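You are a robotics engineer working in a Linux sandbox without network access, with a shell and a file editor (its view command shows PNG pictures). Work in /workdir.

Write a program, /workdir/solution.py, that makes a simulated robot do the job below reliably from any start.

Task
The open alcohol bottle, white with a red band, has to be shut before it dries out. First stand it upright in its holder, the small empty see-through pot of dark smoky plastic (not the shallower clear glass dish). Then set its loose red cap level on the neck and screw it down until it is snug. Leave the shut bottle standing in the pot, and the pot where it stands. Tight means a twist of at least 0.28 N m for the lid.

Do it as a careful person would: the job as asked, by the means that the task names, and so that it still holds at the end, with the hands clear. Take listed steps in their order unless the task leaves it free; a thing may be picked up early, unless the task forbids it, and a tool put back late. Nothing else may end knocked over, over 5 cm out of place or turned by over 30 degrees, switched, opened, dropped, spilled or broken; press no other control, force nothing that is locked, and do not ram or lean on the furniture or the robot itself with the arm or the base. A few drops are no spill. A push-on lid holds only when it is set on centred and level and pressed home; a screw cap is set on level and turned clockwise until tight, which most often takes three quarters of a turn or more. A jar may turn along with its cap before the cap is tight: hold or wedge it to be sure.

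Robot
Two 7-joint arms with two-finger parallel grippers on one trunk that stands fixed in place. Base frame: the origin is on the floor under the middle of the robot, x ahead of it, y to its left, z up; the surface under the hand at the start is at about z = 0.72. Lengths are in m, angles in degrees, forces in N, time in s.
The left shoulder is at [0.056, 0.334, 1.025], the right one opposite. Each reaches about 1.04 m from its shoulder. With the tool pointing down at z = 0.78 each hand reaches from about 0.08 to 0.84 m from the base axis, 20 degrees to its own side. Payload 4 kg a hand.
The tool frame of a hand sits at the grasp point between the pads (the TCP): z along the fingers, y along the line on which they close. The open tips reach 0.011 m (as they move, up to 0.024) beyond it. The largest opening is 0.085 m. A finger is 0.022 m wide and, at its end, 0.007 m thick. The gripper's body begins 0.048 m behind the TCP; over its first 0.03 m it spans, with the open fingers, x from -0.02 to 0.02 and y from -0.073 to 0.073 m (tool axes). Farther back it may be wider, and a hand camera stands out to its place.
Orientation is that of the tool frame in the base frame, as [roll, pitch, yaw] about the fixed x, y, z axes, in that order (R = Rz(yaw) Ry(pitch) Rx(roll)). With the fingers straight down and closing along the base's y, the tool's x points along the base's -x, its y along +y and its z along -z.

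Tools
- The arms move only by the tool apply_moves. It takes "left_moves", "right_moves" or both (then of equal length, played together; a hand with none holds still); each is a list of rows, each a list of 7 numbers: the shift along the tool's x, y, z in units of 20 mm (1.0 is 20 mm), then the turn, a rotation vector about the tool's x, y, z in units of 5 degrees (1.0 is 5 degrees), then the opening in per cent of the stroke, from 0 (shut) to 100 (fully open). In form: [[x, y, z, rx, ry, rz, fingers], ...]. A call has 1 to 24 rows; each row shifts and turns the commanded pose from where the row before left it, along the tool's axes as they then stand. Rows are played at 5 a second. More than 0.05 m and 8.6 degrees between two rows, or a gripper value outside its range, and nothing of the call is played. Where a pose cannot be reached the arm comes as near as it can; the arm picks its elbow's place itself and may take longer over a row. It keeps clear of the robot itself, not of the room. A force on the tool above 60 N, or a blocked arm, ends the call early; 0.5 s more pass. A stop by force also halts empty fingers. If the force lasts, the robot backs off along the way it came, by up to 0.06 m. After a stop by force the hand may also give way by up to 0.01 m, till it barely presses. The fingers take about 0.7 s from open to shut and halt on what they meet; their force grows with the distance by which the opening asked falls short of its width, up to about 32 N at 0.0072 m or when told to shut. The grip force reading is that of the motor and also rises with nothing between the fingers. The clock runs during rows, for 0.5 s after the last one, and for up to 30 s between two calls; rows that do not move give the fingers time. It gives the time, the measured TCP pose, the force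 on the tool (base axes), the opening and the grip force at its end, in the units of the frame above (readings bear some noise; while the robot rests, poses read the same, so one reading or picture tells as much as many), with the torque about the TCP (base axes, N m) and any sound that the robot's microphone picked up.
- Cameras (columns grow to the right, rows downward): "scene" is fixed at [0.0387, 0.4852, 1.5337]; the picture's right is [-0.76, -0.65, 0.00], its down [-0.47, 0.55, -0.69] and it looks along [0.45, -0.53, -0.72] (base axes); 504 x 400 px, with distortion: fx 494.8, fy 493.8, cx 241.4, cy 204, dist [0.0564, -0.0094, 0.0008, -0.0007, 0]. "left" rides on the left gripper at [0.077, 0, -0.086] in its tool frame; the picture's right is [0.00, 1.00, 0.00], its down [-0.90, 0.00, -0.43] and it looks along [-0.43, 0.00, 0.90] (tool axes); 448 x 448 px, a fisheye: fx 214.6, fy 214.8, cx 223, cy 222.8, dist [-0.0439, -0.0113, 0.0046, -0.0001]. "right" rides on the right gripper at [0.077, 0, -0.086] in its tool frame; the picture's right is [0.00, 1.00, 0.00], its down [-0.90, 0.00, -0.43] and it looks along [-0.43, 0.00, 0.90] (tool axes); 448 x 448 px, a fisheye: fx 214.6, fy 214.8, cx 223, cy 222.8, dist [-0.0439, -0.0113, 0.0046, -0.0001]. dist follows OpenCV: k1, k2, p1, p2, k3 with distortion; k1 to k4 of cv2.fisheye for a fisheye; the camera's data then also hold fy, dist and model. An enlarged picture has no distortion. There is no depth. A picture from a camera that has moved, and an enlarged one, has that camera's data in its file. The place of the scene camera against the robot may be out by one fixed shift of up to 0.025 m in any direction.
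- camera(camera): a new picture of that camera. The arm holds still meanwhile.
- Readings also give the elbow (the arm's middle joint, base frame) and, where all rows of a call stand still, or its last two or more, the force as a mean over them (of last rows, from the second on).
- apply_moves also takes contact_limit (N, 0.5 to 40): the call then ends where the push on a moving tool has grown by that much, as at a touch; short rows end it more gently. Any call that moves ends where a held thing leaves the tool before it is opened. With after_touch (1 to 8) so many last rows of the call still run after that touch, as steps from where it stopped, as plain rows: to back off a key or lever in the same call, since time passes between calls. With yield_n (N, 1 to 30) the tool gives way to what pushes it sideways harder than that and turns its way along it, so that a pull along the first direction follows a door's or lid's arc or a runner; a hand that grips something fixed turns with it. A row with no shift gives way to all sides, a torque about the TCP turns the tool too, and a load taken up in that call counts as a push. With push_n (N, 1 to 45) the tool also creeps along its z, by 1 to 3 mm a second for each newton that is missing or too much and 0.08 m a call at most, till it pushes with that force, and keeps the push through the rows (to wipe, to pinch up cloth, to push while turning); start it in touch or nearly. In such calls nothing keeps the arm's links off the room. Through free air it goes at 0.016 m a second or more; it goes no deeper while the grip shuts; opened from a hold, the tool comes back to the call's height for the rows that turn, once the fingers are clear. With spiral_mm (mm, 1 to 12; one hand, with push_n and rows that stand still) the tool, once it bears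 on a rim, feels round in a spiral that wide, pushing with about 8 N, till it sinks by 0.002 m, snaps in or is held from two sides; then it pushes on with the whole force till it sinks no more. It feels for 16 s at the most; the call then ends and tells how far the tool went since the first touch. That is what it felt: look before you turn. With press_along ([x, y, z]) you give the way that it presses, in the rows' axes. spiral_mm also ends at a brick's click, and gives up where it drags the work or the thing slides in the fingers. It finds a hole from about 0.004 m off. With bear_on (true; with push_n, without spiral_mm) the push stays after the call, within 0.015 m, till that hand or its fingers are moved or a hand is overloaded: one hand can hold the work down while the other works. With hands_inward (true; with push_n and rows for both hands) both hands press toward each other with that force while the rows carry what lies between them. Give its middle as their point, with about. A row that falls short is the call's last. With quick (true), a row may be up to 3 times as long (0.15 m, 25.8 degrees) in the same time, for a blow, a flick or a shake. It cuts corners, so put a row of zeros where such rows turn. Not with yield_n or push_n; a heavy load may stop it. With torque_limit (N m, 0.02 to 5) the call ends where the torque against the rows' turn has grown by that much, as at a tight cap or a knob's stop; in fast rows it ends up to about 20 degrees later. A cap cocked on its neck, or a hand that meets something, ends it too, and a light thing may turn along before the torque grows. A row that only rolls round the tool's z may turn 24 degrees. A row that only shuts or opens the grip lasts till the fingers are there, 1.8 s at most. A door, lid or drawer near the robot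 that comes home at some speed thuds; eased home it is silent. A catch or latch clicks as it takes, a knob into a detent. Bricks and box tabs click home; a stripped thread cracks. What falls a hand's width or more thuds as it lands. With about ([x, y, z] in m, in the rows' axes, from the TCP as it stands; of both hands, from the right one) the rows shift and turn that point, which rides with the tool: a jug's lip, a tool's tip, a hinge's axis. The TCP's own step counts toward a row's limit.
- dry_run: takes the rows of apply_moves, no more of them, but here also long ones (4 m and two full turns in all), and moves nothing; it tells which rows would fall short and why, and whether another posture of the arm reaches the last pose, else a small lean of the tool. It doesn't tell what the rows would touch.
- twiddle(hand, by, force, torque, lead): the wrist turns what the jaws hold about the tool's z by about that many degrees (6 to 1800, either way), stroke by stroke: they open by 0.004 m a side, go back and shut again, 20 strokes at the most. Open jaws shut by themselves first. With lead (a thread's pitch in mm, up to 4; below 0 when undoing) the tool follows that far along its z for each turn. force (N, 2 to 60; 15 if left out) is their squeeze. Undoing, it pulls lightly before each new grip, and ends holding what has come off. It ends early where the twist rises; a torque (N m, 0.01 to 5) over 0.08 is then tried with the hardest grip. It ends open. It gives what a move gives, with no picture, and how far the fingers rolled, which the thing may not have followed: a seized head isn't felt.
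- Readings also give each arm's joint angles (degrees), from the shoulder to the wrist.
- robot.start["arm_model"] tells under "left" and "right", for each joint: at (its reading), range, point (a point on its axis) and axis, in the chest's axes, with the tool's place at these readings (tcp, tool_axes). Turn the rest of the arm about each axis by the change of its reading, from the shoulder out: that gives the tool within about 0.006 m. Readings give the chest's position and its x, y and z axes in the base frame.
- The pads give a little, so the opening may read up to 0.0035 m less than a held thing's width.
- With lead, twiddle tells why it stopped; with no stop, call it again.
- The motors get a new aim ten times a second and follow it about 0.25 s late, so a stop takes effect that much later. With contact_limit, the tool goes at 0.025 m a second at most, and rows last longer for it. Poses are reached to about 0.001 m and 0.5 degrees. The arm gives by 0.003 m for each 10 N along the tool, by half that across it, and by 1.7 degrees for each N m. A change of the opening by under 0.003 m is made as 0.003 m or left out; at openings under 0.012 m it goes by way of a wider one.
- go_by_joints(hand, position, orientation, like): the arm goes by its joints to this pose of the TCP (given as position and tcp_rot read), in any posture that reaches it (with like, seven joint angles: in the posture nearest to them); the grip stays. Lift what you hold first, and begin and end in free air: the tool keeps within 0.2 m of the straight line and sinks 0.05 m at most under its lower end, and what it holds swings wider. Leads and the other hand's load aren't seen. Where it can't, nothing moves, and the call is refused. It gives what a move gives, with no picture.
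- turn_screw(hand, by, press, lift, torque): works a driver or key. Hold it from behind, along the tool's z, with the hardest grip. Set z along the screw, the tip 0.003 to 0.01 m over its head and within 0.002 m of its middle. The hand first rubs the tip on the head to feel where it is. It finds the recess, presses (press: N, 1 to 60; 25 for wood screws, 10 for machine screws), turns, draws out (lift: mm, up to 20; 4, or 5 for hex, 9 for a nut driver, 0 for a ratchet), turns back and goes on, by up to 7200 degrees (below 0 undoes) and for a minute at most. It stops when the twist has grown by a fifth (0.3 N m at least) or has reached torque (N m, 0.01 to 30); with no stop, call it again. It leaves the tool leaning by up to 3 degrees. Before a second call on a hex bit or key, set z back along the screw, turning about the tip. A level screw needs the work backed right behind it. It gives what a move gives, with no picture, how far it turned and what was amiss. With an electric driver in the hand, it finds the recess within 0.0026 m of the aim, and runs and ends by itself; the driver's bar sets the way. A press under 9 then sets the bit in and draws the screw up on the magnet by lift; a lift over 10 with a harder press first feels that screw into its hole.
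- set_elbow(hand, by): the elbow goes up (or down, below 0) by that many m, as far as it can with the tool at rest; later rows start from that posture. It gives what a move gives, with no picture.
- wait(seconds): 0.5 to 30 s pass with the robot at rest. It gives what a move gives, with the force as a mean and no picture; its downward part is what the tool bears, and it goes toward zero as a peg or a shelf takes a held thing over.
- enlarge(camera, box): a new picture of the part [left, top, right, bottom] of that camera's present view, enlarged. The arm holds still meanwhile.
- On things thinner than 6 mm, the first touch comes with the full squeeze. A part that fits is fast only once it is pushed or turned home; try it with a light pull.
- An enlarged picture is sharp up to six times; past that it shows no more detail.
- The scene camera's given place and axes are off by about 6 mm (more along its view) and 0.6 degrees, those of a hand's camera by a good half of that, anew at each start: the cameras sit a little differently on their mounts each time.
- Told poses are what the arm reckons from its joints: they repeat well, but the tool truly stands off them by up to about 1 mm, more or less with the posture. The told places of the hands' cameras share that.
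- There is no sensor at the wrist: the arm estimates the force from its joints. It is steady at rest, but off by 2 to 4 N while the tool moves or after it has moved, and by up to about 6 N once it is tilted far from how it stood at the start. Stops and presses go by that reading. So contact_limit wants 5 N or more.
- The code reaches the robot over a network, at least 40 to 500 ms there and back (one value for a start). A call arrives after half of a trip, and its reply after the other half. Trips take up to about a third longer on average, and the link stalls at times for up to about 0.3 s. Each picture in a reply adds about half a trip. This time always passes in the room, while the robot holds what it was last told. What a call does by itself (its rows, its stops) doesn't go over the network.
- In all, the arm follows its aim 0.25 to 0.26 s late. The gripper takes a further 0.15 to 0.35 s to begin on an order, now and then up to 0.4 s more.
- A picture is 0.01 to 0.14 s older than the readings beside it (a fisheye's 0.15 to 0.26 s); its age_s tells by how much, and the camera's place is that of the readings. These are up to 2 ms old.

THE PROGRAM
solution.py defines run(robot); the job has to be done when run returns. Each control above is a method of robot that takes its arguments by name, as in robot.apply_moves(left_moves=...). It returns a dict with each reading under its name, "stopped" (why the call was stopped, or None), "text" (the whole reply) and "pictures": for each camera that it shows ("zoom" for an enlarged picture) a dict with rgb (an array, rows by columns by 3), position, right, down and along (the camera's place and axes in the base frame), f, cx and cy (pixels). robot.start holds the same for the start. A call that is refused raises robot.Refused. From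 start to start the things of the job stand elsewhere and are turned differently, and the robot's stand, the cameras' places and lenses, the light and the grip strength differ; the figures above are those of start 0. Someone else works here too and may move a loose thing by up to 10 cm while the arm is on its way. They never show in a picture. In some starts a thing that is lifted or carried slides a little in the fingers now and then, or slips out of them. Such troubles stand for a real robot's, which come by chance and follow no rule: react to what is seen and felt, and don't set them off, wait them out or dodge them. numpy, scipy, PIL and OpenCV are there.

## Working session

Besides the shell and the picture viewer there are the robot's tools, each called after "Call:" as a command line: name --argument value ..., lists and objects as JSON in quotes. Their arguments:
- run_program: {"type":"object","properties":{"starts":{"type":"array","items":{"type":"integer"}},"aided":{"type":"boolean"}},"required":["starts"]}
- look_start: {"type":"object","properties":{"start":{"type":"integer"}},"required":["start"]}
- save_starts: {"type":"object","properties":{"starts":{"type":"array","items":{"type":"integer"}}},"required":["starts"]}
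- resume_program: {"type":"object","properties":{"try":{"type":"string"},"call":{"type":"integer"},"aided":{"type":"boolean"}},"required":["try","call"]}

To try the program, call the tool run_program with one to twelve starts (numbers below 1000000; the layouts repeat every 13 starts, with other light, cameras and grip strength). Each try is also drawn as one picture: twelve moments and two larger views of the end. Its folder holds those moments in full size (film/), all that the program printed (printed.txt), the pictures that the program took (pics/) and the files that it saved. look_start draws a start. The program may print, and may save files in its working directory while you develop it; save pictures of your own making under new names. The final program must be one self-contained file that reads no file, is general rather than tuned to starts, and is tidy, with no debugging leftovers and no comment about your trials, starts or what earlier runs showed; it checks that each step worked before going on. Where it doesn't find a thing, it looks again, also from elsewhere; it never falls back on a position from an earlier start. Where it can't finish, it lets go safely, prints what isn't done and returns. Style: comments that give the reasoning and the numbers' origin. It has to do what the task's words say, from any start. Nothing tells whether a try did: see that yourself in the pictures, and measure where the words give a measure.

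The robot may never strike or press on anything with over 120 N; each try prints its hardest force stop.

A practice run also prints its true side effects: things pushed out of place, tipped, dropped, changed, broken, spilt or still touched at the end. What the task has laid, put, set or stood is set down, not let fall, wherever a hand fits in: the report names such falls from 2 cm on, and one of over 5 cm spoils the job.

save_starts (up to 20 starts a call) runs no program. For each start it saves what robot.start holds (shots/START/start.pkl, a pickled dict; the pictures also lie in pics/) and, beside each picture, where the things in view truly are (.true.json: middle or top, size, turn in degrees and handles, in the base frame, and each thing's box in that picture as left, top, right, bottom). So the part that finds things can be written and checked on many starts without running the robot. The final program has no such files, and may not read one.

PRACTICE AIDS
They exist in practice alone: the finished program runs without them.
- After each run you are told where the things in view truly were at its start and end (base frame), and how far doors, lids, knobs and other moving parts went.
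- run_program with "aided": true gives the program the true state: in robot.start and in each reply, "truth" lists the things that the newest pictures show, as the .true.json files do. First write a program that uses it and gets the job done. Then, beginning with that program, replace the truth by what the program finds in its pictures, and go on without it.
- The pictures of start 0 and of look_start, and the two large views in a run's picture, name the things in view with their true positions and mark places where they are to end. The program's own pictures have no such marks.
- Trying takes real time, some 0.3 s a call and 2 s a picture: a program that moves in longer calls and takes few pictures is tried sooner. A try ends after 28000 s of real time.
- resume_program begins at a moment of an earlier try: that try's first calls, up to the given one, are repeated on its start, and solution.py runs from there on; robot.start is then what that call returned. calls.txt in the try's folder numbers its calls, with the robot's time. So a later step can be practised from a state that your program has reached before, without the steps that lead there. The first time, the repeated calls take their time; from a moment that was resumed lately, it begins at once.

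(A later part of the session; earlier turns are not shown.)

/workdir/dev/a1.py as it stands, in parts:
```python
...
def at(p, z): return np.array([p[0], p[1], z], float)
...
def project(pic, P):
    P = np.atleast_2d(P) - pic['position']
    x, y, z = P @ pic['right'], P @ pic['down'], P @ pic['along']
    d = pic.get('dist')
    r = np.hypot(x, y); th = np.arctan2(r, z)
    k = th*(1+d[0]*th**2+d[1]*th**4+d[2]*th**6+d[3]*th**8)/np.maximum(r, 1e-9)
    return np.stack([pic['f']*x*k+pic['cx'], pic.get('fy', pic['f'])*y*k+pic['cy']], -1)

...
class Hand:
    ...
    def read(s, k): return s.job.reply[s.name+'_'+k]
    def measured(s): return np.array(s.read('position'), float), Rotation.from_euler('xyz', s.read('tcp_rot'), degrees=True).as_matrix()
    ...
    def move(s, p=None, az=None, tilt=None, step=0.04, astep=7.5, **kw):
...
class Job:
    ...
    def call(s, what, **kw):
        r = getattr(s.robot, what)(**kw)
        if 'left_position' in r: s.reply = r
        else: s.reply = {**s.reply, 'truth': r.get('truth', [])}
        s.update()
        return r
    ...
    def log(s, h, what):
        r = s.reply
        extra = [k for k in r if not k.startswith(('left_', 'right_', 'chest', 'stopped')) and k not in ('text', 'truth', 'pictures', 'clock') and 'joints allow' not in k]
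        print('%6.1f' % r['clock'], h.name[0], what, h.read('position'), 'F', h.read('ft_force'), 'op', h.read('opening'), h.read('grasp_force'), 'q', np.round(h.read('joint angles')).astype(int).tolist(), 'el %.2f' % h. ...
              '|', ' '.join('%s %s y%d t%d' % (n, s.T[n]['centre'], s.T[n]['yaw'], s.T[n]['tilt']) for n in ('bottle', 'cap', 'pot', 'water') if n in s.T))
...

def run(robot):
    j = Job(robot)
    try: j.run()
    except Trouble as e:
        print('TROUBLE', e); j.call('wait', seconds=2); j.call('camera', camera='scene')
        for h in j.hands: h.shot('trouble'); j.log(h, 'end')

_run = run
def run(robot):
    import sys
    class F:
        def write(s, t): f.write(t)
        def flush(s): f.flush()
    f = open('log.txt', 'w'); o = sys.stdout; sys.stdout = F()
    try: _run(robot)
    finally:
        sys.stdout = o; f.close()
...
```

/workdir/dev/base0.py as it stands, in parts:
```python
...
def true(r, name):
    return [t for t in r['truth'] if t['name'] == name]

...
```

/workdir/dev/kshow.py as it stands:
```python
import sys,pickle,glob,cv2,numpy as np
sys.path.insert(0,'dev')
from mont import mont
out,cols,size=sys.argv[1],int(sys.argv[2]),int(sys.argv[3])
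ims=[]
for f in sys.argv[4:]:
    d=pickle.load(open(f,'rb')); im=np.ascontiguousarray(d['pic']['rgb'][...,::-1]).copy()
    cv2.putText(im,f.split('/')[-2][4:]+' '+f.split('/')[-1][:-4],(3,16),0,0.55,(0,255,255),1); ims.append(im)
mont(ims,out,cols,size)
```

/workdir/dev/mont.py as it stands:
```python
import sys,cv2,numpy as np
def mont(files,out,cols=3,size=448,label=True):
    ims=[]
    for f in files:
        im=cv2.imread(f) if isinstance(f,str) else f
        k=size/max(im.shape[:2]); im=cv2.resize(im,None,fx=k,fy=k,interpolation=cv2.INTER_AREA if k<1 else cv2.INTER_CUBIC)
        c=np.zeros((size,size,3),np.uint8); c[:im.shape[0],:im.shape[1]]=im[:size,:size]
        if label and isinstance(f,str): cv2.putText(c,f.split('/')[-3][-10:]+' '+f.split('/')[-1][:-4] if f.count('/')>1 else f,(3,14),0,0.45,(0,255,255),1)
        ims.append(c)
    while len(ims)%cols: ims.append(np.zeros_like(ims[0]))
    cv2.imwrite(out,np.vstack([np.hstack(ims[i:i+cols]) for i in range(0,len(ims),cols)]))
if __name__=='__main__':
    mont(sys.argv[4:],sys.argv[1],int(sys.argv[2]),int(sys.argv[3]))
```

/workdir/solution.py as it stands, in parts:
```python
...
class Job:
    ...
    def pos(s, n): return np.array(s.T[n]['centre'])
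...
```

View /workdir/view/m.png

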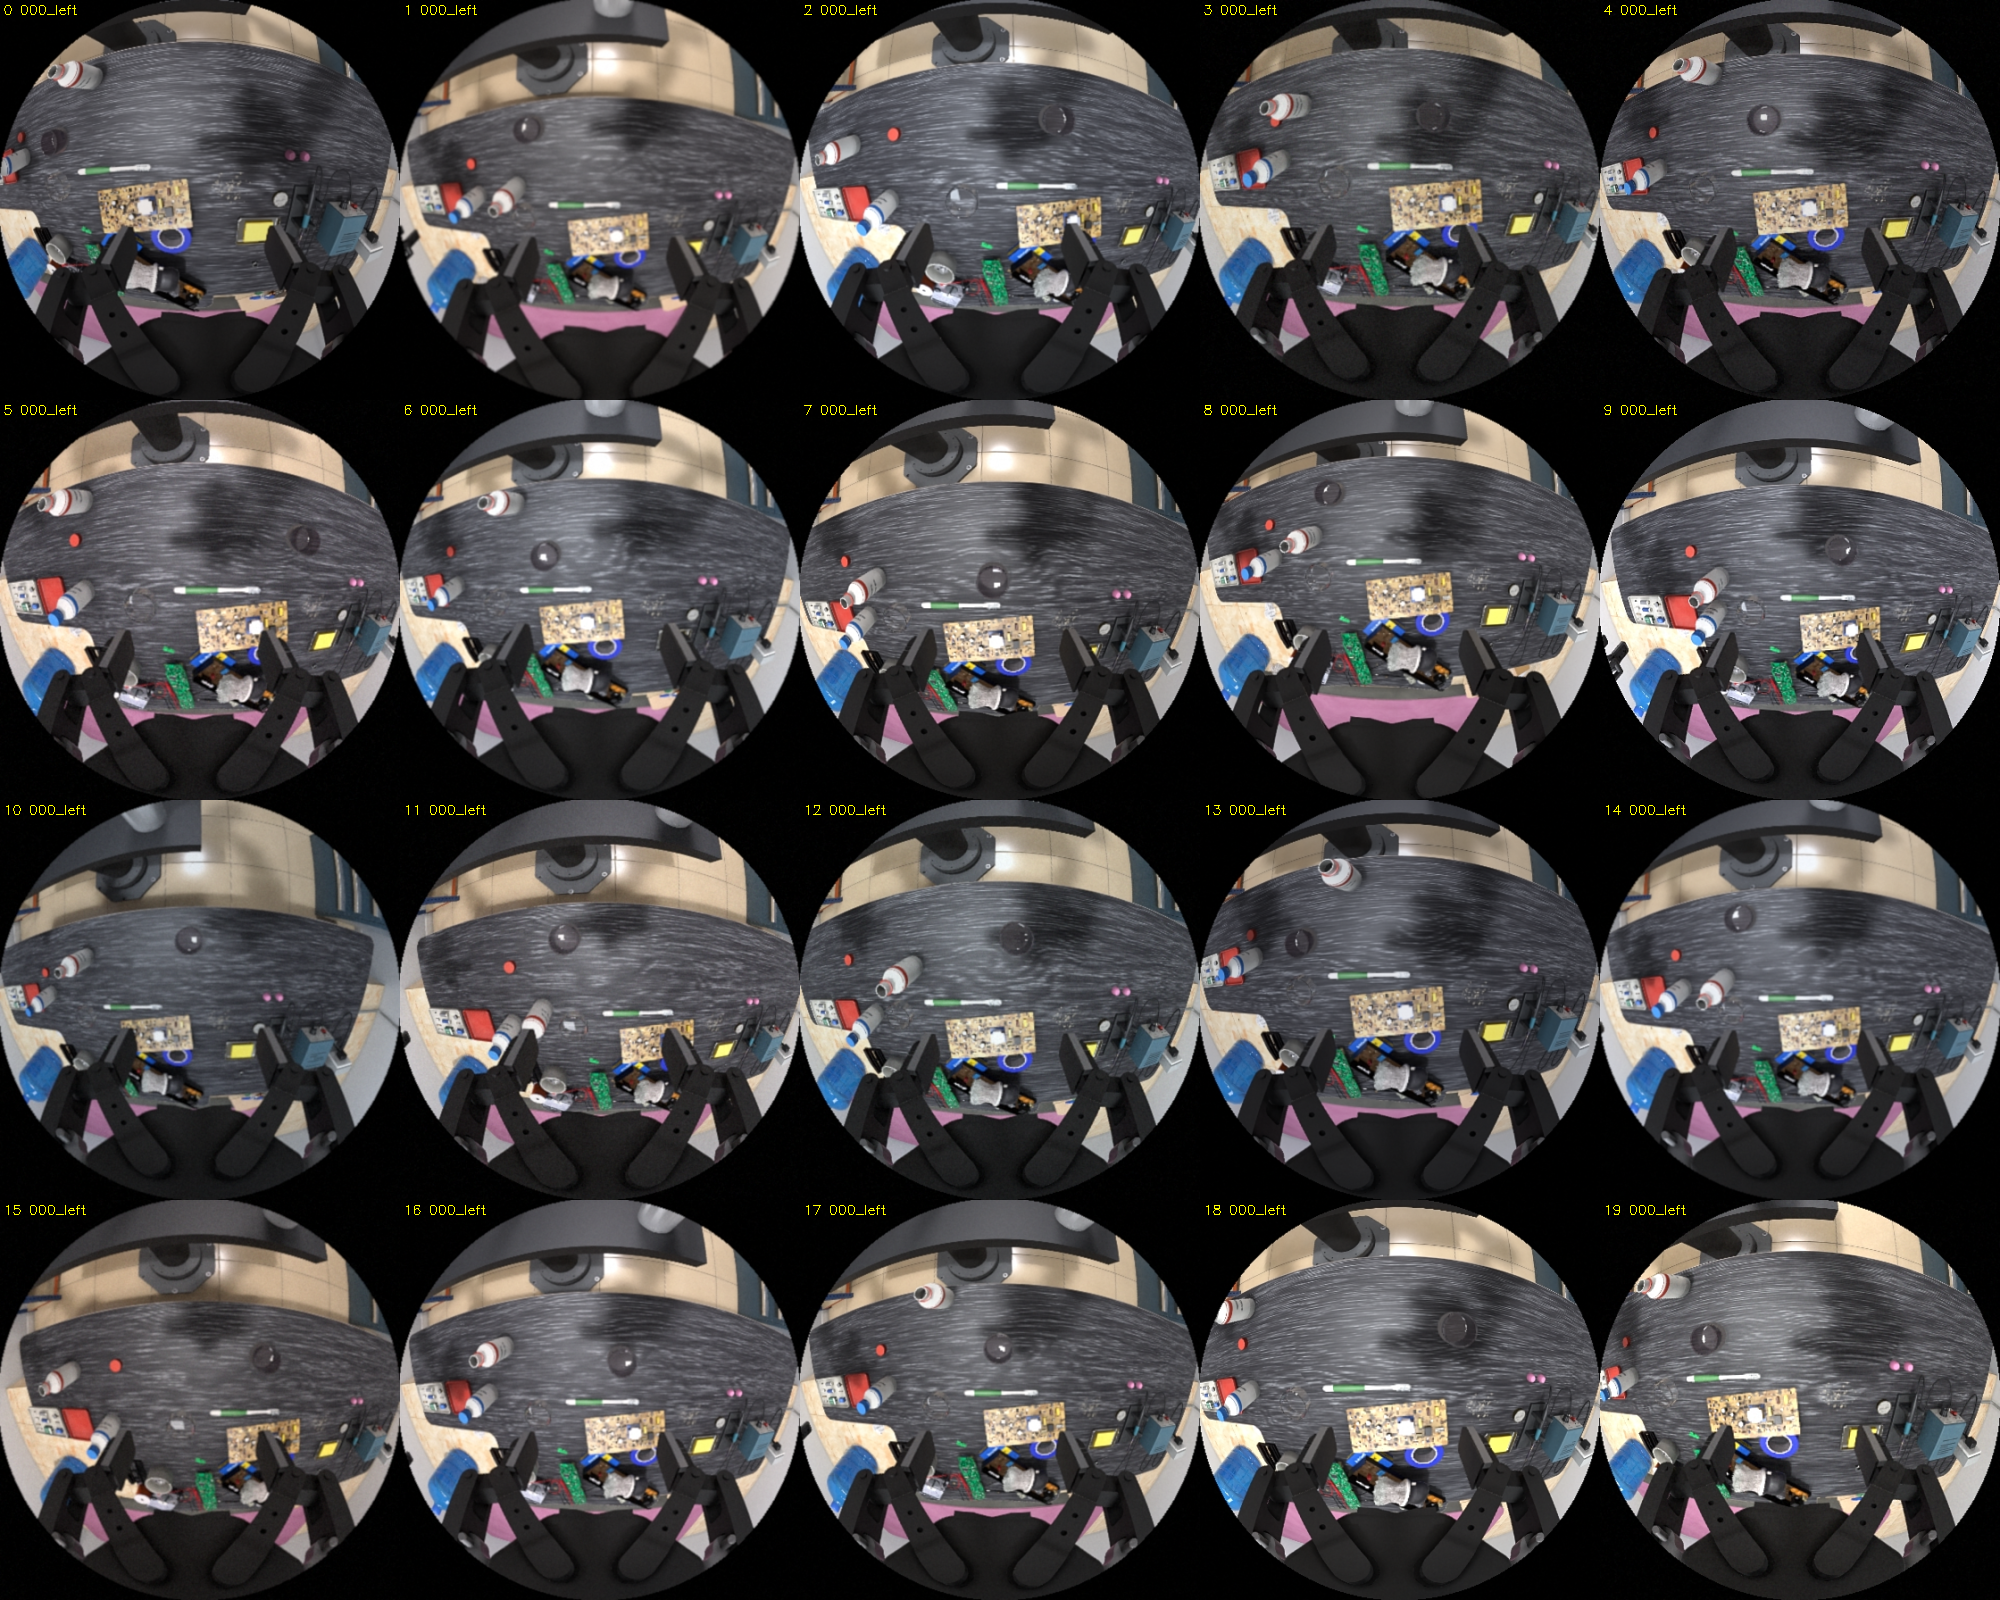

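View /workdir/view/m2.png

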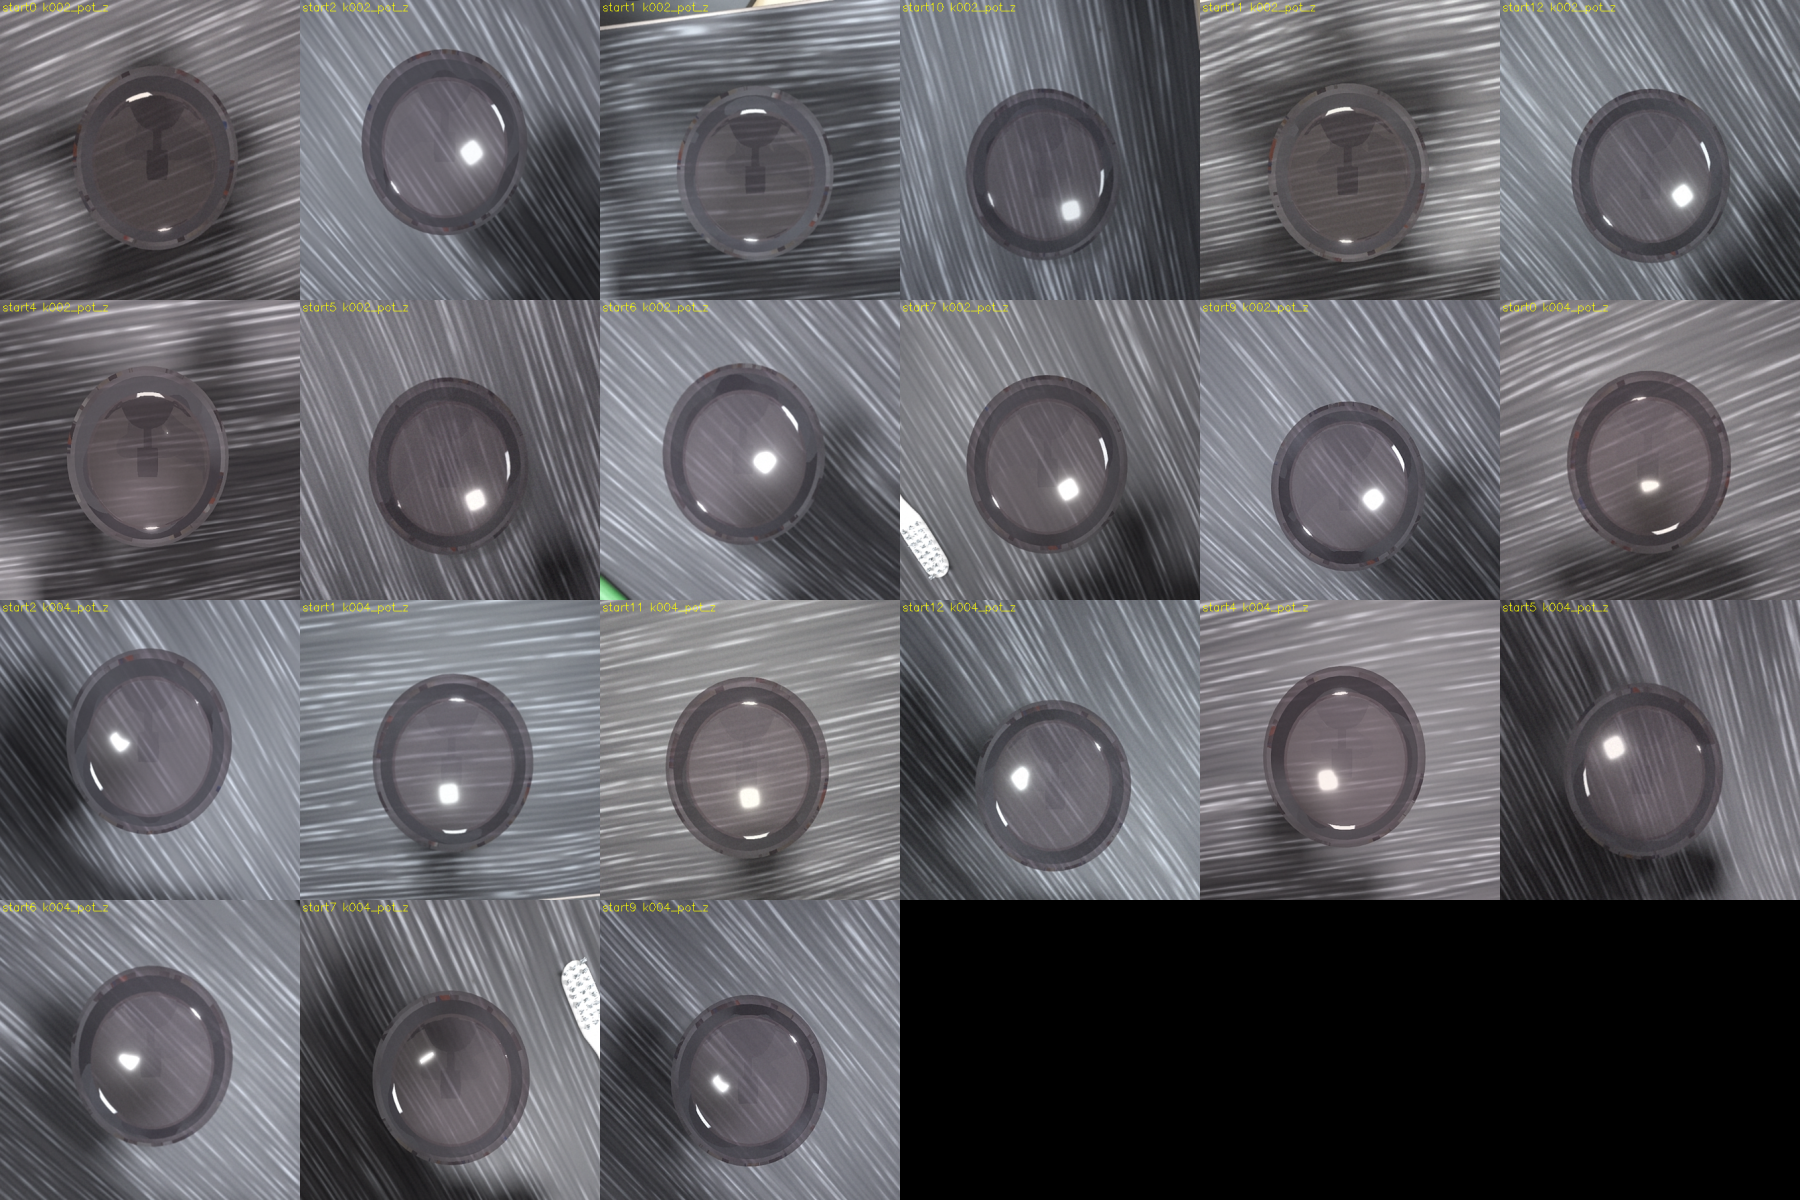

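```bash
cd /workdir; cut -c1-110 runs/010_start1/calls.txt | sed -n '18,62p'; grep -n "68.9\|65.3\|41.9\|38.4" runs/010_start1/log.txt | cut -c1-330
```

```text
18 30.1 s apply_moves
19 30.3 s camera
20 30.5 s enlarge
21 31.7 s apply_moves
22 33.3 s apply_moves
23 34.8 s apply_moves
24 37.0 s apply_moves
25 37.2 s camera
26 37.4 s enlarge
27 38.4 s apply_moves
28 41.9 s apply_moves
29 43.4 s apply_moves
30 45.0 s apply_moves
31 45.2 s camera
32 45.4 s enlarge
33 47.1 s apply_moves
34 49.0 s apply_moves
35 49.1 s camera
36 50.9 s apply_moves
37 51.0 s camera
38 51.2 s enlarge
39 53.3 s apply_moves
40 54.8 s apply_moves
41 55.0 s camera
42 55.2 s enlarge
43 56.5 s apply_moves
44 57.8 s apply_moves
45 59.7 s apply_moves
46 61.1 s apply_moves
47 62.6 s apply_moves
48 64.0 s apply_moves
49 64.2 s camera
50 64.4 s enlarge
51 65.3 s apply_moves
52 68.9 s apply_moves
53 70.4 s apply_moves
54 71.6 s apply_moves
55 74.5 s apply_moves
56 74.7 s camera
57 74.9 s enlarge
58 80.6 s apply_moves
59 80.7 s camera
60 81.0 s enlarge
61 82.1 s apply_moves
62 83.6 s apply_moves
17:  38.4 r move az -6 t 15 err 1.1 0.1 [0.3971, 0.1341, 0.8839] F [-1.0, 0.3, 2.5] op 0.0505 24.5 q [51, 42, -19, 81, 32, 58, 93] el 1.34   | bottle [0.397, 0.134, 0.853] y-11 t0 cap [0.47, -0.07, 0.728] y90 t0 pot [0.397, 0.134, 0.745] y-156 t0 water [0.568, -0.065, 0.794] y-90 t0
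18:  41.9 r move az -6 t 15 err 0.4 0.1 [0.3969, 0.1344, 0.8289] F [-0.4, -1.0, 2.0] op 0.0505 24.0 q [52, 46, -16, 84, 34, 51, 90] el 1.32 stopped in row 14 (right hand): the force on the tool changed by as much as was asked; the commanded pose now lies on the row's line, as far along as the tool got  | bottle [0.397, 0.134, 0.
21:cap plan (0.03, 0, np.float64(-27.123738247789383), np.float64(-5.6991389010403495), [(0.03, np.float64(-27.123738247789383), 0.03, 0.025), (0.03, np.float64(-5.6991389010403495), 0.03, 0.025)])
33:  65.3 r move az -6 t 0 err 0.7 0.3 [0.3965, 0.1337, 0.9104] F [-1.3, -0.2, 1.4] op 0.0295 24.7 q [42, 44, -23, 70, 17, 69, 109] el 1.33   | bottle [0.397, 0.134, 0.798] y-12 t0 cap [0.397, 0.134, 0.892] y111 t0 pot [0.397, 0.134, 0.745] y-156 t0 water [0.568, -0.065, 0.794] y-90 t0
34:  68.9 r move az -6 t 0 err 0.4 0.2 [0.3966, 0.1339, 0.8884] F [-0.6, 0.3, 2.9] op 0.0295 24.9 q [42, 46, -23, 71, 18, 66, 108] el 1.32 stopped in row 14 (right hand): the force on the tool changed by as much as was asked; the commanded pose now lies on the row's line, as far along as the tool got  | bottle [0.397, 0.134, 0.7
75: 141.9 r move az -211 t 0 err 0.7 0.2 [0.3974, 0.1339, 0.8854] F [0.4, -0.9, 6.7] op 0.0295 25.0 q [68, 45, 26, 73, -20, 66, -70] el 1.32   | bottle [0.397, 0.134, 0.798] y-11 t0 cap [0.397, 0.134, 0.868] y-124 t0 pot [0.397, 0.134, 0.745] y-156 t0 water [0.568, -0.065, 0.794] y-90 t0
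```

```bash
cd /workdir; python3 - <<'E'
src=open('dev/a1.py').read()
src=src[:src.index('def run(robot):\n    j = Job')]
src+='''
def run(robot):
    j = Job(robot); j.log = lambda *a: None
    W = j.hands[1]; W.grip = 0.
    j.call('camera', camera='right')
    home = W.p.copy(); az = W.az
    def st(tag):
        c, b, p = j.T['cap'], j.T['bottle'], j.T['pot']
        print(tag, 'tcp', np.round((W.measured()[0]-at(home, 0))*1e3, 1), 'F', W.read('ft_force'), 'cap', c['centre'], c['tilt'], 'bot', b['centre'], b['tilt'], 'pot', p['centre'][:2], j.reply.get('sound', ''))
    st('start')
    for dx, dy in ((0, 0), (1, 0), (2, 0), (-2, 0), (0, 2), (0, -2), (3, 0), (-3, 0), (0, 3), (4, 0), (0, -4), (6, 0)):
        W.move(home+[dx*1e-3, dy*1e-3, -.008])
        W.move(at(W.p, .88), step=.002, contact_limit=6); st((dx, dy))
        W.move(at(W.p, home[2]), step=.005); 
    st('end')
'''
open('solution.py','w').write(src)
E
```

```text
(no output)
```

Call:
resume_program --try "010_start1" --call 51 --aided true

```text
start 1: the program ran to its end; ended at 131 s after 37 calls; force stops 0; side effects: spirit flask/cap is still touched; picture: runs/011_start1/film.png
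truly, at the start (base frame, m): alcohol bottle middle [0.547, 0.075, 0.794], turned -26.0 degrees; dark jar top [0.397, 0.134, 0.724], turned -156.0 degrees; lid middle [0.568, -0.065, 0.863], turned -90.0 degrees; distilled water bottle middle [0.568, -0.065, 0.794], turned -90.0 degrees; lid middle [0.47, -0.07, 0.728], turned 90.0 degrees; red parts tray middle [0.583, -0.195, 0.729], turned 90.0 degrees; disc thermostat middle [0.558, -0.305, 0.729], turned 90.0 degrees; blue spare relay middle [0.611, -0.305, 0.732], turned 90.0 degrees; glass dish middle [0.632, 0.085, 0.737], turned 90.0 degrees; grey AA cell middle [0.55, -0.368, 0.731], turned 90.0 degrees; blue AA cell middle [0.578, -0.368, 0.731], turned 90.0 degrees; nine volt battery middle [0.615, -0.368, 0.733], turned 90.0 degrees; grey parts tray middle [0.583, -0.37, 0.729], turned 90.0 degrees; smoky plastic pot middle [0.397, 0.134, 0.745], turned -156.0 degrees; board scrubbing brush middle [0.602, 0.255, 0.728], turned 90.0 degrees; black plastic bracket middle [0.843, -0.084, 0.733], turned 94.0 degrees
truly, at the end (base frame, m): alcohol bottle middle [0.403, 0.133, 0.82], turned -12.0 degrees; dark jar top [0.401, 0.132, 0.724], turned -155.0 degrees; lid middle [0.403, 0.133, 0.892], turned 111.0 degrees; smoky plastic pot middle [0.401, 0.132, 0.745], turned -155.0 degrees; lid middle [0.568, -0.065, 0.863], turned -90.0 degrees; distilled water bottle middle [0.568, -0.065, 0.794], turned -90.0 degrees; board scrubbing brush middle [0.602, 0.255, 0.728], turned 90.0 degrees; glass dish middle [0.632, 0.085, 0.737], turned 90.0 degrees; yellow power board middle [0.686, 0.322, 0.753], turned 97.0 degrees; pink knob middle [0.57, 0.65, 0.728], turned 90.0 degrees; pink knob middle [0.57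, 0.69, 0.728], turned 90.0 degrees; red parts tray middle [0.583, -0.195, 0.729], turned 90.0 degrees; flux paste box middle [0.794, 0.251, 0.735], turned 138.0 degrees
start tcp [  0.    0.  910.4] F [-1.3, -0.2, 1.4] cap [0.397, 0.133, 0.892] 0 bot [0.397, 0.134, 0.798] 0 pot [0.397, 0.134] 
(0, 0) tcp [-1.000e-01  1.000e-01  8.884e+02] F [0.3, 0.6, 2.2] cap [0.397, 0.134, 0.87] 0 bot [0.397, 0.133, 0.798] 0 pot [0.397, 0.134] 
(1, 0) tcp [1.400e+00 6.000e-01 8.886e+02] F [0.1, -0.1, 1.9] cap [0.398, 0.134, 0.87] 0 bot [0.398, 0.133, 0.798] 0 pot [0.397, 0.134] 
(2, 0) tcp [2.500e+00 3.000e-01 8.885e+02] F [-0.9, -0.7, 2.1] cap [0.399, 0.134, 0.87] 0 bot [0.399, 0.133, 0.798] 0 pot [0.397, 0.134] 
(-2, 0) tcp [-2.100e+00  2.000e-01  8.886e+02] F [0.1, -1.1, 1.8] cap [0.395, 0.134, 0.87] 0 bot [0.395, 0.133, 0.798] 0 pot [0.397, 0.133] 
(0, 2) tcp [2.000e-01 2.400e+00 8.884e+02] F [-0.6, -0.7, 2.3] cap [0.397, 0.136, 0.87] 0 bot [0.397, 0.135, 0.798] 0 pot [0.396, 0.133] 
(0, -2) tcp [-1.000e-01 -2.000e+00  8.883e+02] F [0.0, -1.5, 0.4] cap [0.397, 0.131, 0.87] 0 bot [0.397, 0.131, 0.798] 0 pot [0.396, 0.133] 
(3, 0) tcp [3.200e+00 7.000e-01 8.884e+02] F [-0.8, -0.4, 1.3] cap [0.4, 0.134, 0.87] 0 bot [0.4, 0.133, 0.798] 0 pot [0.398, 0.133] 
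(-3, 0) tcp [-3.000e+00  1.000e-01  8.886e+02] F [1.2, -1.1, 0.6] cap [0.394, 0.134, 0.87] 0 bot [0.394, 0.133, 0.798] 0 pot [0.396, 0.133] 
(0, 3) tcp [3.000e-01 3.500e+00 8.885e+02] F [-1.3, -0.9, 1.6] cap [0.397, 0.137, 0.87] 0 bot [0.397, 0.136, 0.798] 0 pot [0.396, 0.133] 
(4, 0) tcp [3.900e+00 3.000e-01 8.885e+02] F [-1.3, -1.1, 2.1] cap [0.401, 0.134, 0.87] 0 bot [0.401, 0.133, 0.798] 0 pot [0.399, 0.133] 
(0, -4) tcp [ 2.000e-01 -3.900e+00  8.885e+02] F [-0.8, -0.6, 2.2] cap [0.397, 0.129, 0.87] 0 bot [0.397, 0.129, 0.798] 0 pot [0.397, 0.13] 
(6, 0) tcp [5.800e+00 5.000e-01 8.887e+02] F [-1.1, -0.8, 1.4] cap [0.403, 0.134, 0.87] 0 bot [0.403, 0.133, 0.798] 0 pot [0.401, 0.132] 
end tcp [  6.2   0.  910.2] F [-0.9, -1.9, -0.1] cap [0.403, 0.133, 0.892] 0 bot [0.403, 0.133, 0.82] 0 pot [0.401, 0.132]
```

```bash
cd /workdir; python3 - <<'E'
src=open('solution.py').read()
a=src.index("    for dx, dy in ((0, 0)")
src=src[:a]+'''    for d in (7, 5, 4, 3, 2.5, 2, 1.5, 1):
        o = j.pos('bottle')-j.pos('cap')
        W.move(at(W.p+o+[d*1e-3, 0, 0], .903))
        W.move(at(W.p, .88), step=.002, contact_limit=6); st(d)
        W.move(at(W.p, home[2]), step=.005); st('  up')
        if j.pos('bottle')[2] > .805: break
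'''
src=src.replace("np.round((W.measured()[0]-at(home, 0))*1e3, 1)","np.round((W.measured()[0]-at(home, 0))*1e3, 1).tolist()")
open('solution.py','w').write(src)
E
```

```text
(no output)
```

Call:
resume_program --try "010_start1" --call 51 --aided true

```text
start 1: the program ran to its end; ended at 99 s after 25 calls; force stops 0; side effects: spirit flask/cap is still touched; picture: runs/012_start1/film.png
truly, at the start (base frame, m): alcohol bottle middle [0.547, 0.075, 0.794], turned -26.0 degrees; dark jar top [0.397, 0.134, 0.724], turned -156.0 degrees; lid middle [0.568, -0.065, 0.863], turned -90.0 degrees; distilled water bottle middle [0.568, -0.065, 0.794], turned -90.0 degrees; lid middle [0.47, -0.07, 0.728], turned 90.0 degrees; red parts tray middle [0.583, -0.195, 0.729], turned 90.0 degrees; disc thermostat middle [0.558, -0.305, 0.729], turned 90.0 degrees; blue spare relay middle [0.611, -0.305, 0.732], turned 90.0 degrees; glass dish middle [0.632, 0.085, 0.737], turned 90.0 degrees; grey AA cell middle [0.55, -0.368, 0.731], turned 90.0 degrees; blue AA cell middle [0.578, -0.368, 0.731], turned 90.0 degrees; nine volt battery middle [0.615, -0.368, 0.733], turned 90.0 degrees; grey parts tray middle [0.583, -0.37, 0.729], turned 90.0 degrees; smoky plastic pot middle [0.397, 0.134, 0.745], turned -156.0 degrees; board scrubbing brush middle [0.602, 0.255, 0.728], turned 90.0 degrees; black plastic bracket middle [0.843, -0.084, 0.733], turned 94.0 degrees
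truly, at the end (base frame, m): alcohol bottle middle [0.397, 0.134, 0.798], turned -12.0 degrees; dark jar top [0.397, 0.134, 0.724], turned -156.0 degrees; lid middle [0.398, 0.134, 0.893], turned 111.0 degrees; smoky plastic pot middle [0.397, 0.134, 0.745], turned -156.0 degrees; lid middle [0.568, -0.065, 0.863], turned -90.0 degrees; distilled water bottle middle [0.568, -0.065, 0.794], turned -90.0 degrees; board scrubbing brush middle [0.602, 0.255, 0.728], turned 90.0 degrees; glass dish middle [0.632, 0.085, 0.737], turned 90.0 degrees; yellow power board middle [0.686, 0.322, 0.753], turned 97.0 degrees; pink knob middle [0.57, 0.65, 0.728], turned 90.0 degrees; pink knob middle [0.57, 0.69, 0.728], turned 90.0 degrees; red parts tray middle [0.583, -0.195, 0.729], turned 90.0 degrees; flux paste box middle [0.794, 0.251, 0.735], turned 138.0 degrees
start tcp [0.0, 0.0, 910.4] F [-1.3, -0.2, 1.4] cap [0.397, 0.133, 0.892] 0 bot [0.397, 0.134, 0.798] 0 pot [0.397, 0.134] 
7 tcp [7.2, 1.9, 897.9] F [-0.6, 0.5, 2.5] cap [0.404, 0.135, 0.88] 1 bot [0.397, 0.134, 0.798] 0 pot [0.397, 0.134] 
  up tcp [7.4, 1.7, 910.8] F [0.6, 0.6, 1.6] cap [0.404, 0.135, 0.893] 1 bot [0.397, 0.134, 0.798] 0 pot [0.397, 0.134] 
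5 tcp [4.9, 0.4, 898.0] F [-0.4, 0.6, 2.2] cap [0.402, 0.134, 0.88] 0 bot [0.397, 0.134, 0.798] 0 pot [0.397, 0.134] 
  up tcp [5.3, 0.3, 910.4] F [-0.6, 0.7, 0.1] cap [0.402, 0.134, 0.892] 0 bot [0.397, 0.134, 0.798] 0 pot [0.397, 0.134] 
4 tcp [4.3, 0.5, 898.0] F [-0.4, 1.0, 2.3] cap [0.401, 0.134, 0.88] 0 bot [0.397, 0.134, 0.798] 0 pot [0.397, 0.134] 
  up tcp [4.3, 0.1, 910.2] F [0.1, -0.3, 0.6] cap [0.401, 0.134, 0.892] 0 bot [0.397, 0.134, 0.798] 0 pot [0.397, 0.134] 
3 tcp [3.5, 0.3, 898.0] F [-0.2, -0.1, 2.1] cap [0.4, 0.134, 0.88] 0 bot [0.397, 0.134, 0.798] 0 pot [0.397, 0.134] 
  up tcp [3.5, 0.4, 910.6] F [-0.4, -0.3, 1.4] cap [0.4, 0.134, 0.893] 0 bot [0.397, 0.134, 0.798] 0 pot [0.397, 0.134] 
2.5 tcp [3.2, 0.5, 898.0] F [-0.2, -1.0, 2.5] cap [0.4, 0.134, 0.88] 0 bot [0.397, 0.134, 0.798] 0 pot [0.397, 0.134] 
  up tcp [2.9, 0.5, 910.7] F [-0.3, -0.9, 2.3] cap [0.4, 0.134, 0.893] 0 bot [0.397, 0.134, 0.798] 0 pot [0.397, 0.134] 
2 tcp [1.9, 0.6, 898.1] F [-1.2, -1.2, 2.0] cap [0.399, 0.134, 0.88] 0 bot [0.397, 0.135, 0.798] 0 pot [0.397, 0.134] 
  up tcp [1.7, 0.3, 910.3] F [0.1, -0.3, 2.3] cap [0.399, 0.134, 0.892] 0 bot [0.397, 0.134, 0.798] 0 pot [0.397, 0.134] 
1.5 tcp [1.2, 0.9, 897.8] F [-1.1, -0.3, 3.1] cap [0.398, 0.134, 0.88] 0 bot [0.397, 0.134, 0.798] 0 pot [0.397, 0.134] 
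  up tcp [1.3, 0.5, 911.1] F [-1.0, -0.7, 0.6] cap [0.398, 0.134, 0.893] 0 bot [0.397, 0.134, 0.798] 0 pot [0.397, 0.134] 
1 tcp [1.3, 1.0, 897.9] F [-2.3, -1.1, 2.2] cap [0.398, 0.134, 0.88] 0 bot [0.397, 0.135, 0.798] 0 pot [0.397, 0.134] 
  up tcp [1.1, 1.2, 910.5] F [-0.4, -0.3, 0.3] cap [0.398, 0.134, 0.893] 0 bot [0.397, 0.134, 0.798] 0 pot [0.397, 0.134]
```

```bash
cd /workdir; python3 - <<'E'
src=open('solution.py').read()
a=src.index("    for d in (7")
src=src[:a]+'''    o = j.pos('bottle')-j.pos('cap')
    W.move(at(W.p+o+[2e-3, 2e-3, 0], .903))
    W.move(at(W.p, .88), step=.002, contact_limit=6); st('touch')
    r = j.call('apply_moves', right_moves=[[0]*7]*5, push_n=8, spiral_mm=5); st('spiral'); print(r['stopped'], {k: v for k, v in r.items() if not k.startswith(('left', 'right_', 'chest', 'truth', 'text', 'pictures'))})
    r = j.call('apply_moves', right_moves=[[0]*6+[60]]); st('open')
    W.p = W.measured()[0]; W.grip = 60.; W.move(at(W.p, .93)); st('up')
'''
open('solution.py','w').write(src)
E
```

```text
(no output)
```

Call:
resume_program --try "010_start1" --call 51 --aided true

```text
start 1: the program ran to its end; ended at 88 s after 6 calls; force stops 0; side effects: spirit flask/cap on the floor; picture: runs/013_start1/film.png
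truly, at the start (base frame, m): alcohol bottle middle [0.547, 0.075, 0.794], turned -26.0 degrees; dark jar top [0.397, 0.134, 0.724], turned -156.0 degrees; lid middle [0.568, -0.065, 0.863], turned -90.0 degrees; distilled water bottle middle [0.568, -0.065, 0.794], turned -90.0 degrees; lid middle [0.47, -0.07, 0.728], turned 90.0 degrees; red parts tray middle [0.583, -0.195, 0.729], turned 90.0 degrees; disc thermostat middle [0.558, -0.305, 0.729], turned 90.0 degrees; blue spare relay middle [0.611, -0.305, 0.732], turned 90.0 degrees; glass dish middle [0.632, 0.085, 0.737], turned 90.0 degrees; grey AA cell middle [0.55, -0.368, 0.731], turned 90.0 degrees; blue AA cell middle [0.578, -0.368, 0.731], turned 90.0 degrees; nine volt battery middle [0.615, -0.368, 0.733], turned 90.0 degrees; grey parts tray middle [0.583, -0.37, 0.729], turned 90.0 degrees; smoky plastic pot middle [0.397, 0.134, 0.745], turned -156.0 degrees; board scrubbing brush middle [0.602, 0.255, 0.728], turned 90.0 degrees; black plastic bracket middle [0.843, -0.084, 0.733], turned 94.0 degrees
truly, at the end (base frame, m): alcohol bottle middle [0.397, 0.133, 0.798], turned -13.0 degrees; dark jar top [0.396, 0.133, 0.724], turned -158.0 degrees; smoky plastic pot middle [0.396, 0.133, 0.745], turned -158.0 degrees; lid middle [0.568, -0.065, 0.863], turned -90.0 degrees; distilled water bottle middle [0.568, -0.065, 0.794], turned -90.0 degrees; board scrubbing brush middle [0.602, 0.255, 0.728], turned 90.0 degrees; glass dish middle [0.632, 0.085, 0.737], turned 90.0 degrees; pink knob middle [0.57, 0.65, 0.728], turned 90.0 degrees; yellow power board middle [0.686, 0.322, 0.753], turned 97.0 degrees; pink knob middle [0.57, 0.69, 0.728], turned 90.0 degrees; red parts tray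 middle [0.583, -0.195, 0.729], turned 90.0 degrees
start tcp [0.0, 0.0, 910.4] F [-1.3, -0.2, 1.4] cap [0.397, 0.133, 0.892] 0 bot [0.397, 0.134, 0.798] 0 pot [0.397, 0.134] 
touch tcp [2.0, 3.5, 897.9] F [-0.9, 0.8, 2.4] cap [0.399, 0.137, 0.88] 1 bot [0.397, 0.134, 0.798] 0 pot [0.397, 0.134] 
spiral tcp [-2.3, 6.8, 898.5] F [0.7, -2.7, 9.6] cap [0.395, 0.14, 0.881] 1 bot [0.395, 0.136, 0.798] 2 pot [0.397, 0.134] 
None {'stopped': None, 'clock': 85.6, "right joints allow a turn about the tool's z of": [330.0, -90.0], 'the right tool went since the first touch': [-0.0048, 0.0026, 0.0007]}
open tcp [-2.3, 6.4, 898.5] F [-0.7, -1.7, 1.4] cap [0.342, 0.308, 0.735] 92 bot [0.397, 0.133, 0.798] 0 pot [0.396, 0.133] 
up tcp [-3.6, 6.7, 925.0] F [-0.9, -0.4, 1.1] cap [0.342, 0.308, 0.735] 92 bot [0.397, 0.133, 0.798] 0 pot [0.396, 0.133]
```

```bash
cd /workdir; python3 dev/kshow.py view/m.png 4 448 runs/010_start1/k0{21,24,25,27}*.pkl runs/010_start{4,7,9,11}/k027*.pkl runs/010_start{4,7}/k031*.pkl runs/010_start{9,11}/k019*.pkl
```

```text
(no output)
```

View /workdir/view/m.png

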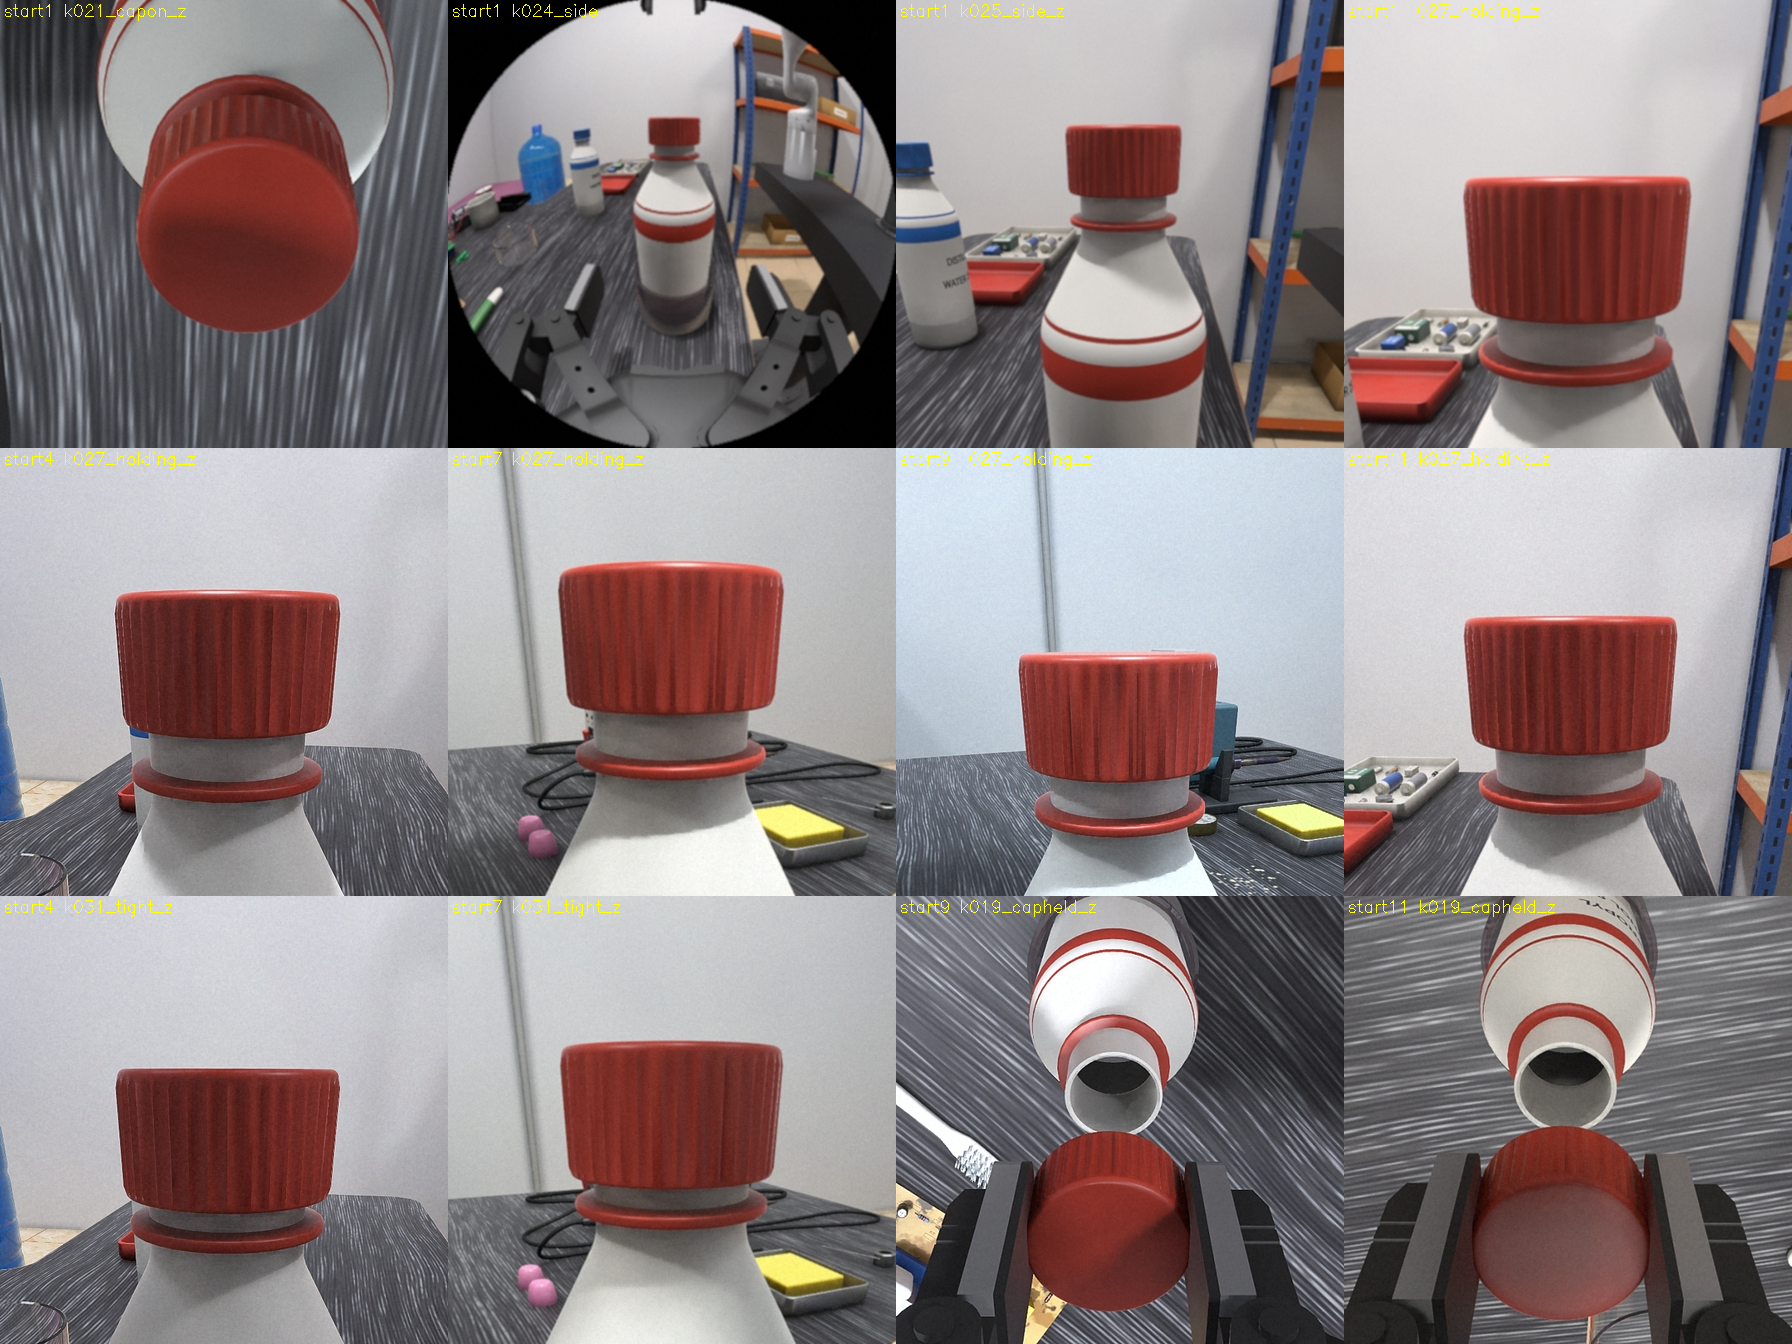

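```bash
cd /workdir; cat > dev/data.py <<'E'
import pickle,json,glob,numpy as np
def start(s):
    st=pickle.load(open(f'/workdir/shots/{s}/start.pkl','rb'))
    T={}; lids=[]
    for c in ['scene','left','right']:
        for t in json.load(open(f'/workdir/shots/{s}/pics/000_{c}.true.json'))['things']:
            n={'alcohol bottle':'bottle','smoky plastic pot':'pot','dark jar':'pot','distilled water bottle':'water','glass dish':'dish'}.get(t['name'])
            p=np.array(t.get('centre',t.get('top')))
            if t['name']=='lid' and p[2]<.75: n='cap'
            if n: T[n]=p
    return st,T
def kept(tag):
    for f in sorted(glob.glob(f'/workdir/runs/*/k[0-9][0-9][0-9]_{tag}.pkl')):
        d=pickle.load(open(f,'rb')); d['file']=f.split('/')[-2][4:]+'/'+f.split('/')[-1][:4]
        d['T']={n:np.array(t.get('centre',t.get('top'))) for n,t in d['truth'].items()}
        yield d
E
cat > dev/p1.py <<'E'
import sys; sys.path.insert(0,'dev')
from data import *; from base0 import project; import cv2
X,Y=np.meshgrid(np.arange(.22,.76,.002),np.arange(-.4,.62,.002),indexing='ij')
def ortho(pic,img,z):
    uv=project(pic,np.stack([X.ravel(),Y.ravel(),np.full(X.size,z)],1)).astype(np.float32).reshape(*X.shape,2)
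    return cv2.remap(img,uv[...,0],uv[...,1],cv2.INTER_LINEAR)
rows=[]
for s in (0,3,10,13,18,8):
    st,T=start(s); pic=st['pictures']['left']
    im=ortho(pic,pic['rgb'].astype(np.float32),.745)+8
    L=np.log(im); g=L.mean(2)
    hp=np.abs(g-cv2.GaussianBlur(g,(0,0),1.5)); 
    tint=cv2.GaussianBlur((L[...,0]+L[...,2])/2-L[...,1],(0,0),2); rb=cv2.GaussianBlur(L[...,0]-L[...,1],(0,0),2)
    v=[np.clip(im*1.5,0,255)[...,::-1]]+[np.repeat(np.clip(a,0,255)[...,None],3,2) for a in (cv2.GaussianBlur(hp,(0,0),2)*3000,128+(tint-np.median(tint))*2500,128+(rb-np.median(rb))*1500)]
    rows.append(np.hstack(v))
cv2.imwrite('view/m.png',np.vstack(rows).astype(np.uint8))
print(pic.keys())
E
python3 dev/p1.py
```

```text
dict_keys(['position', 'right', 'down', 'along', 'f', 'cx', 'cy', 'fy', 'dist', 'model', 'age_s', 'rgb'])
```

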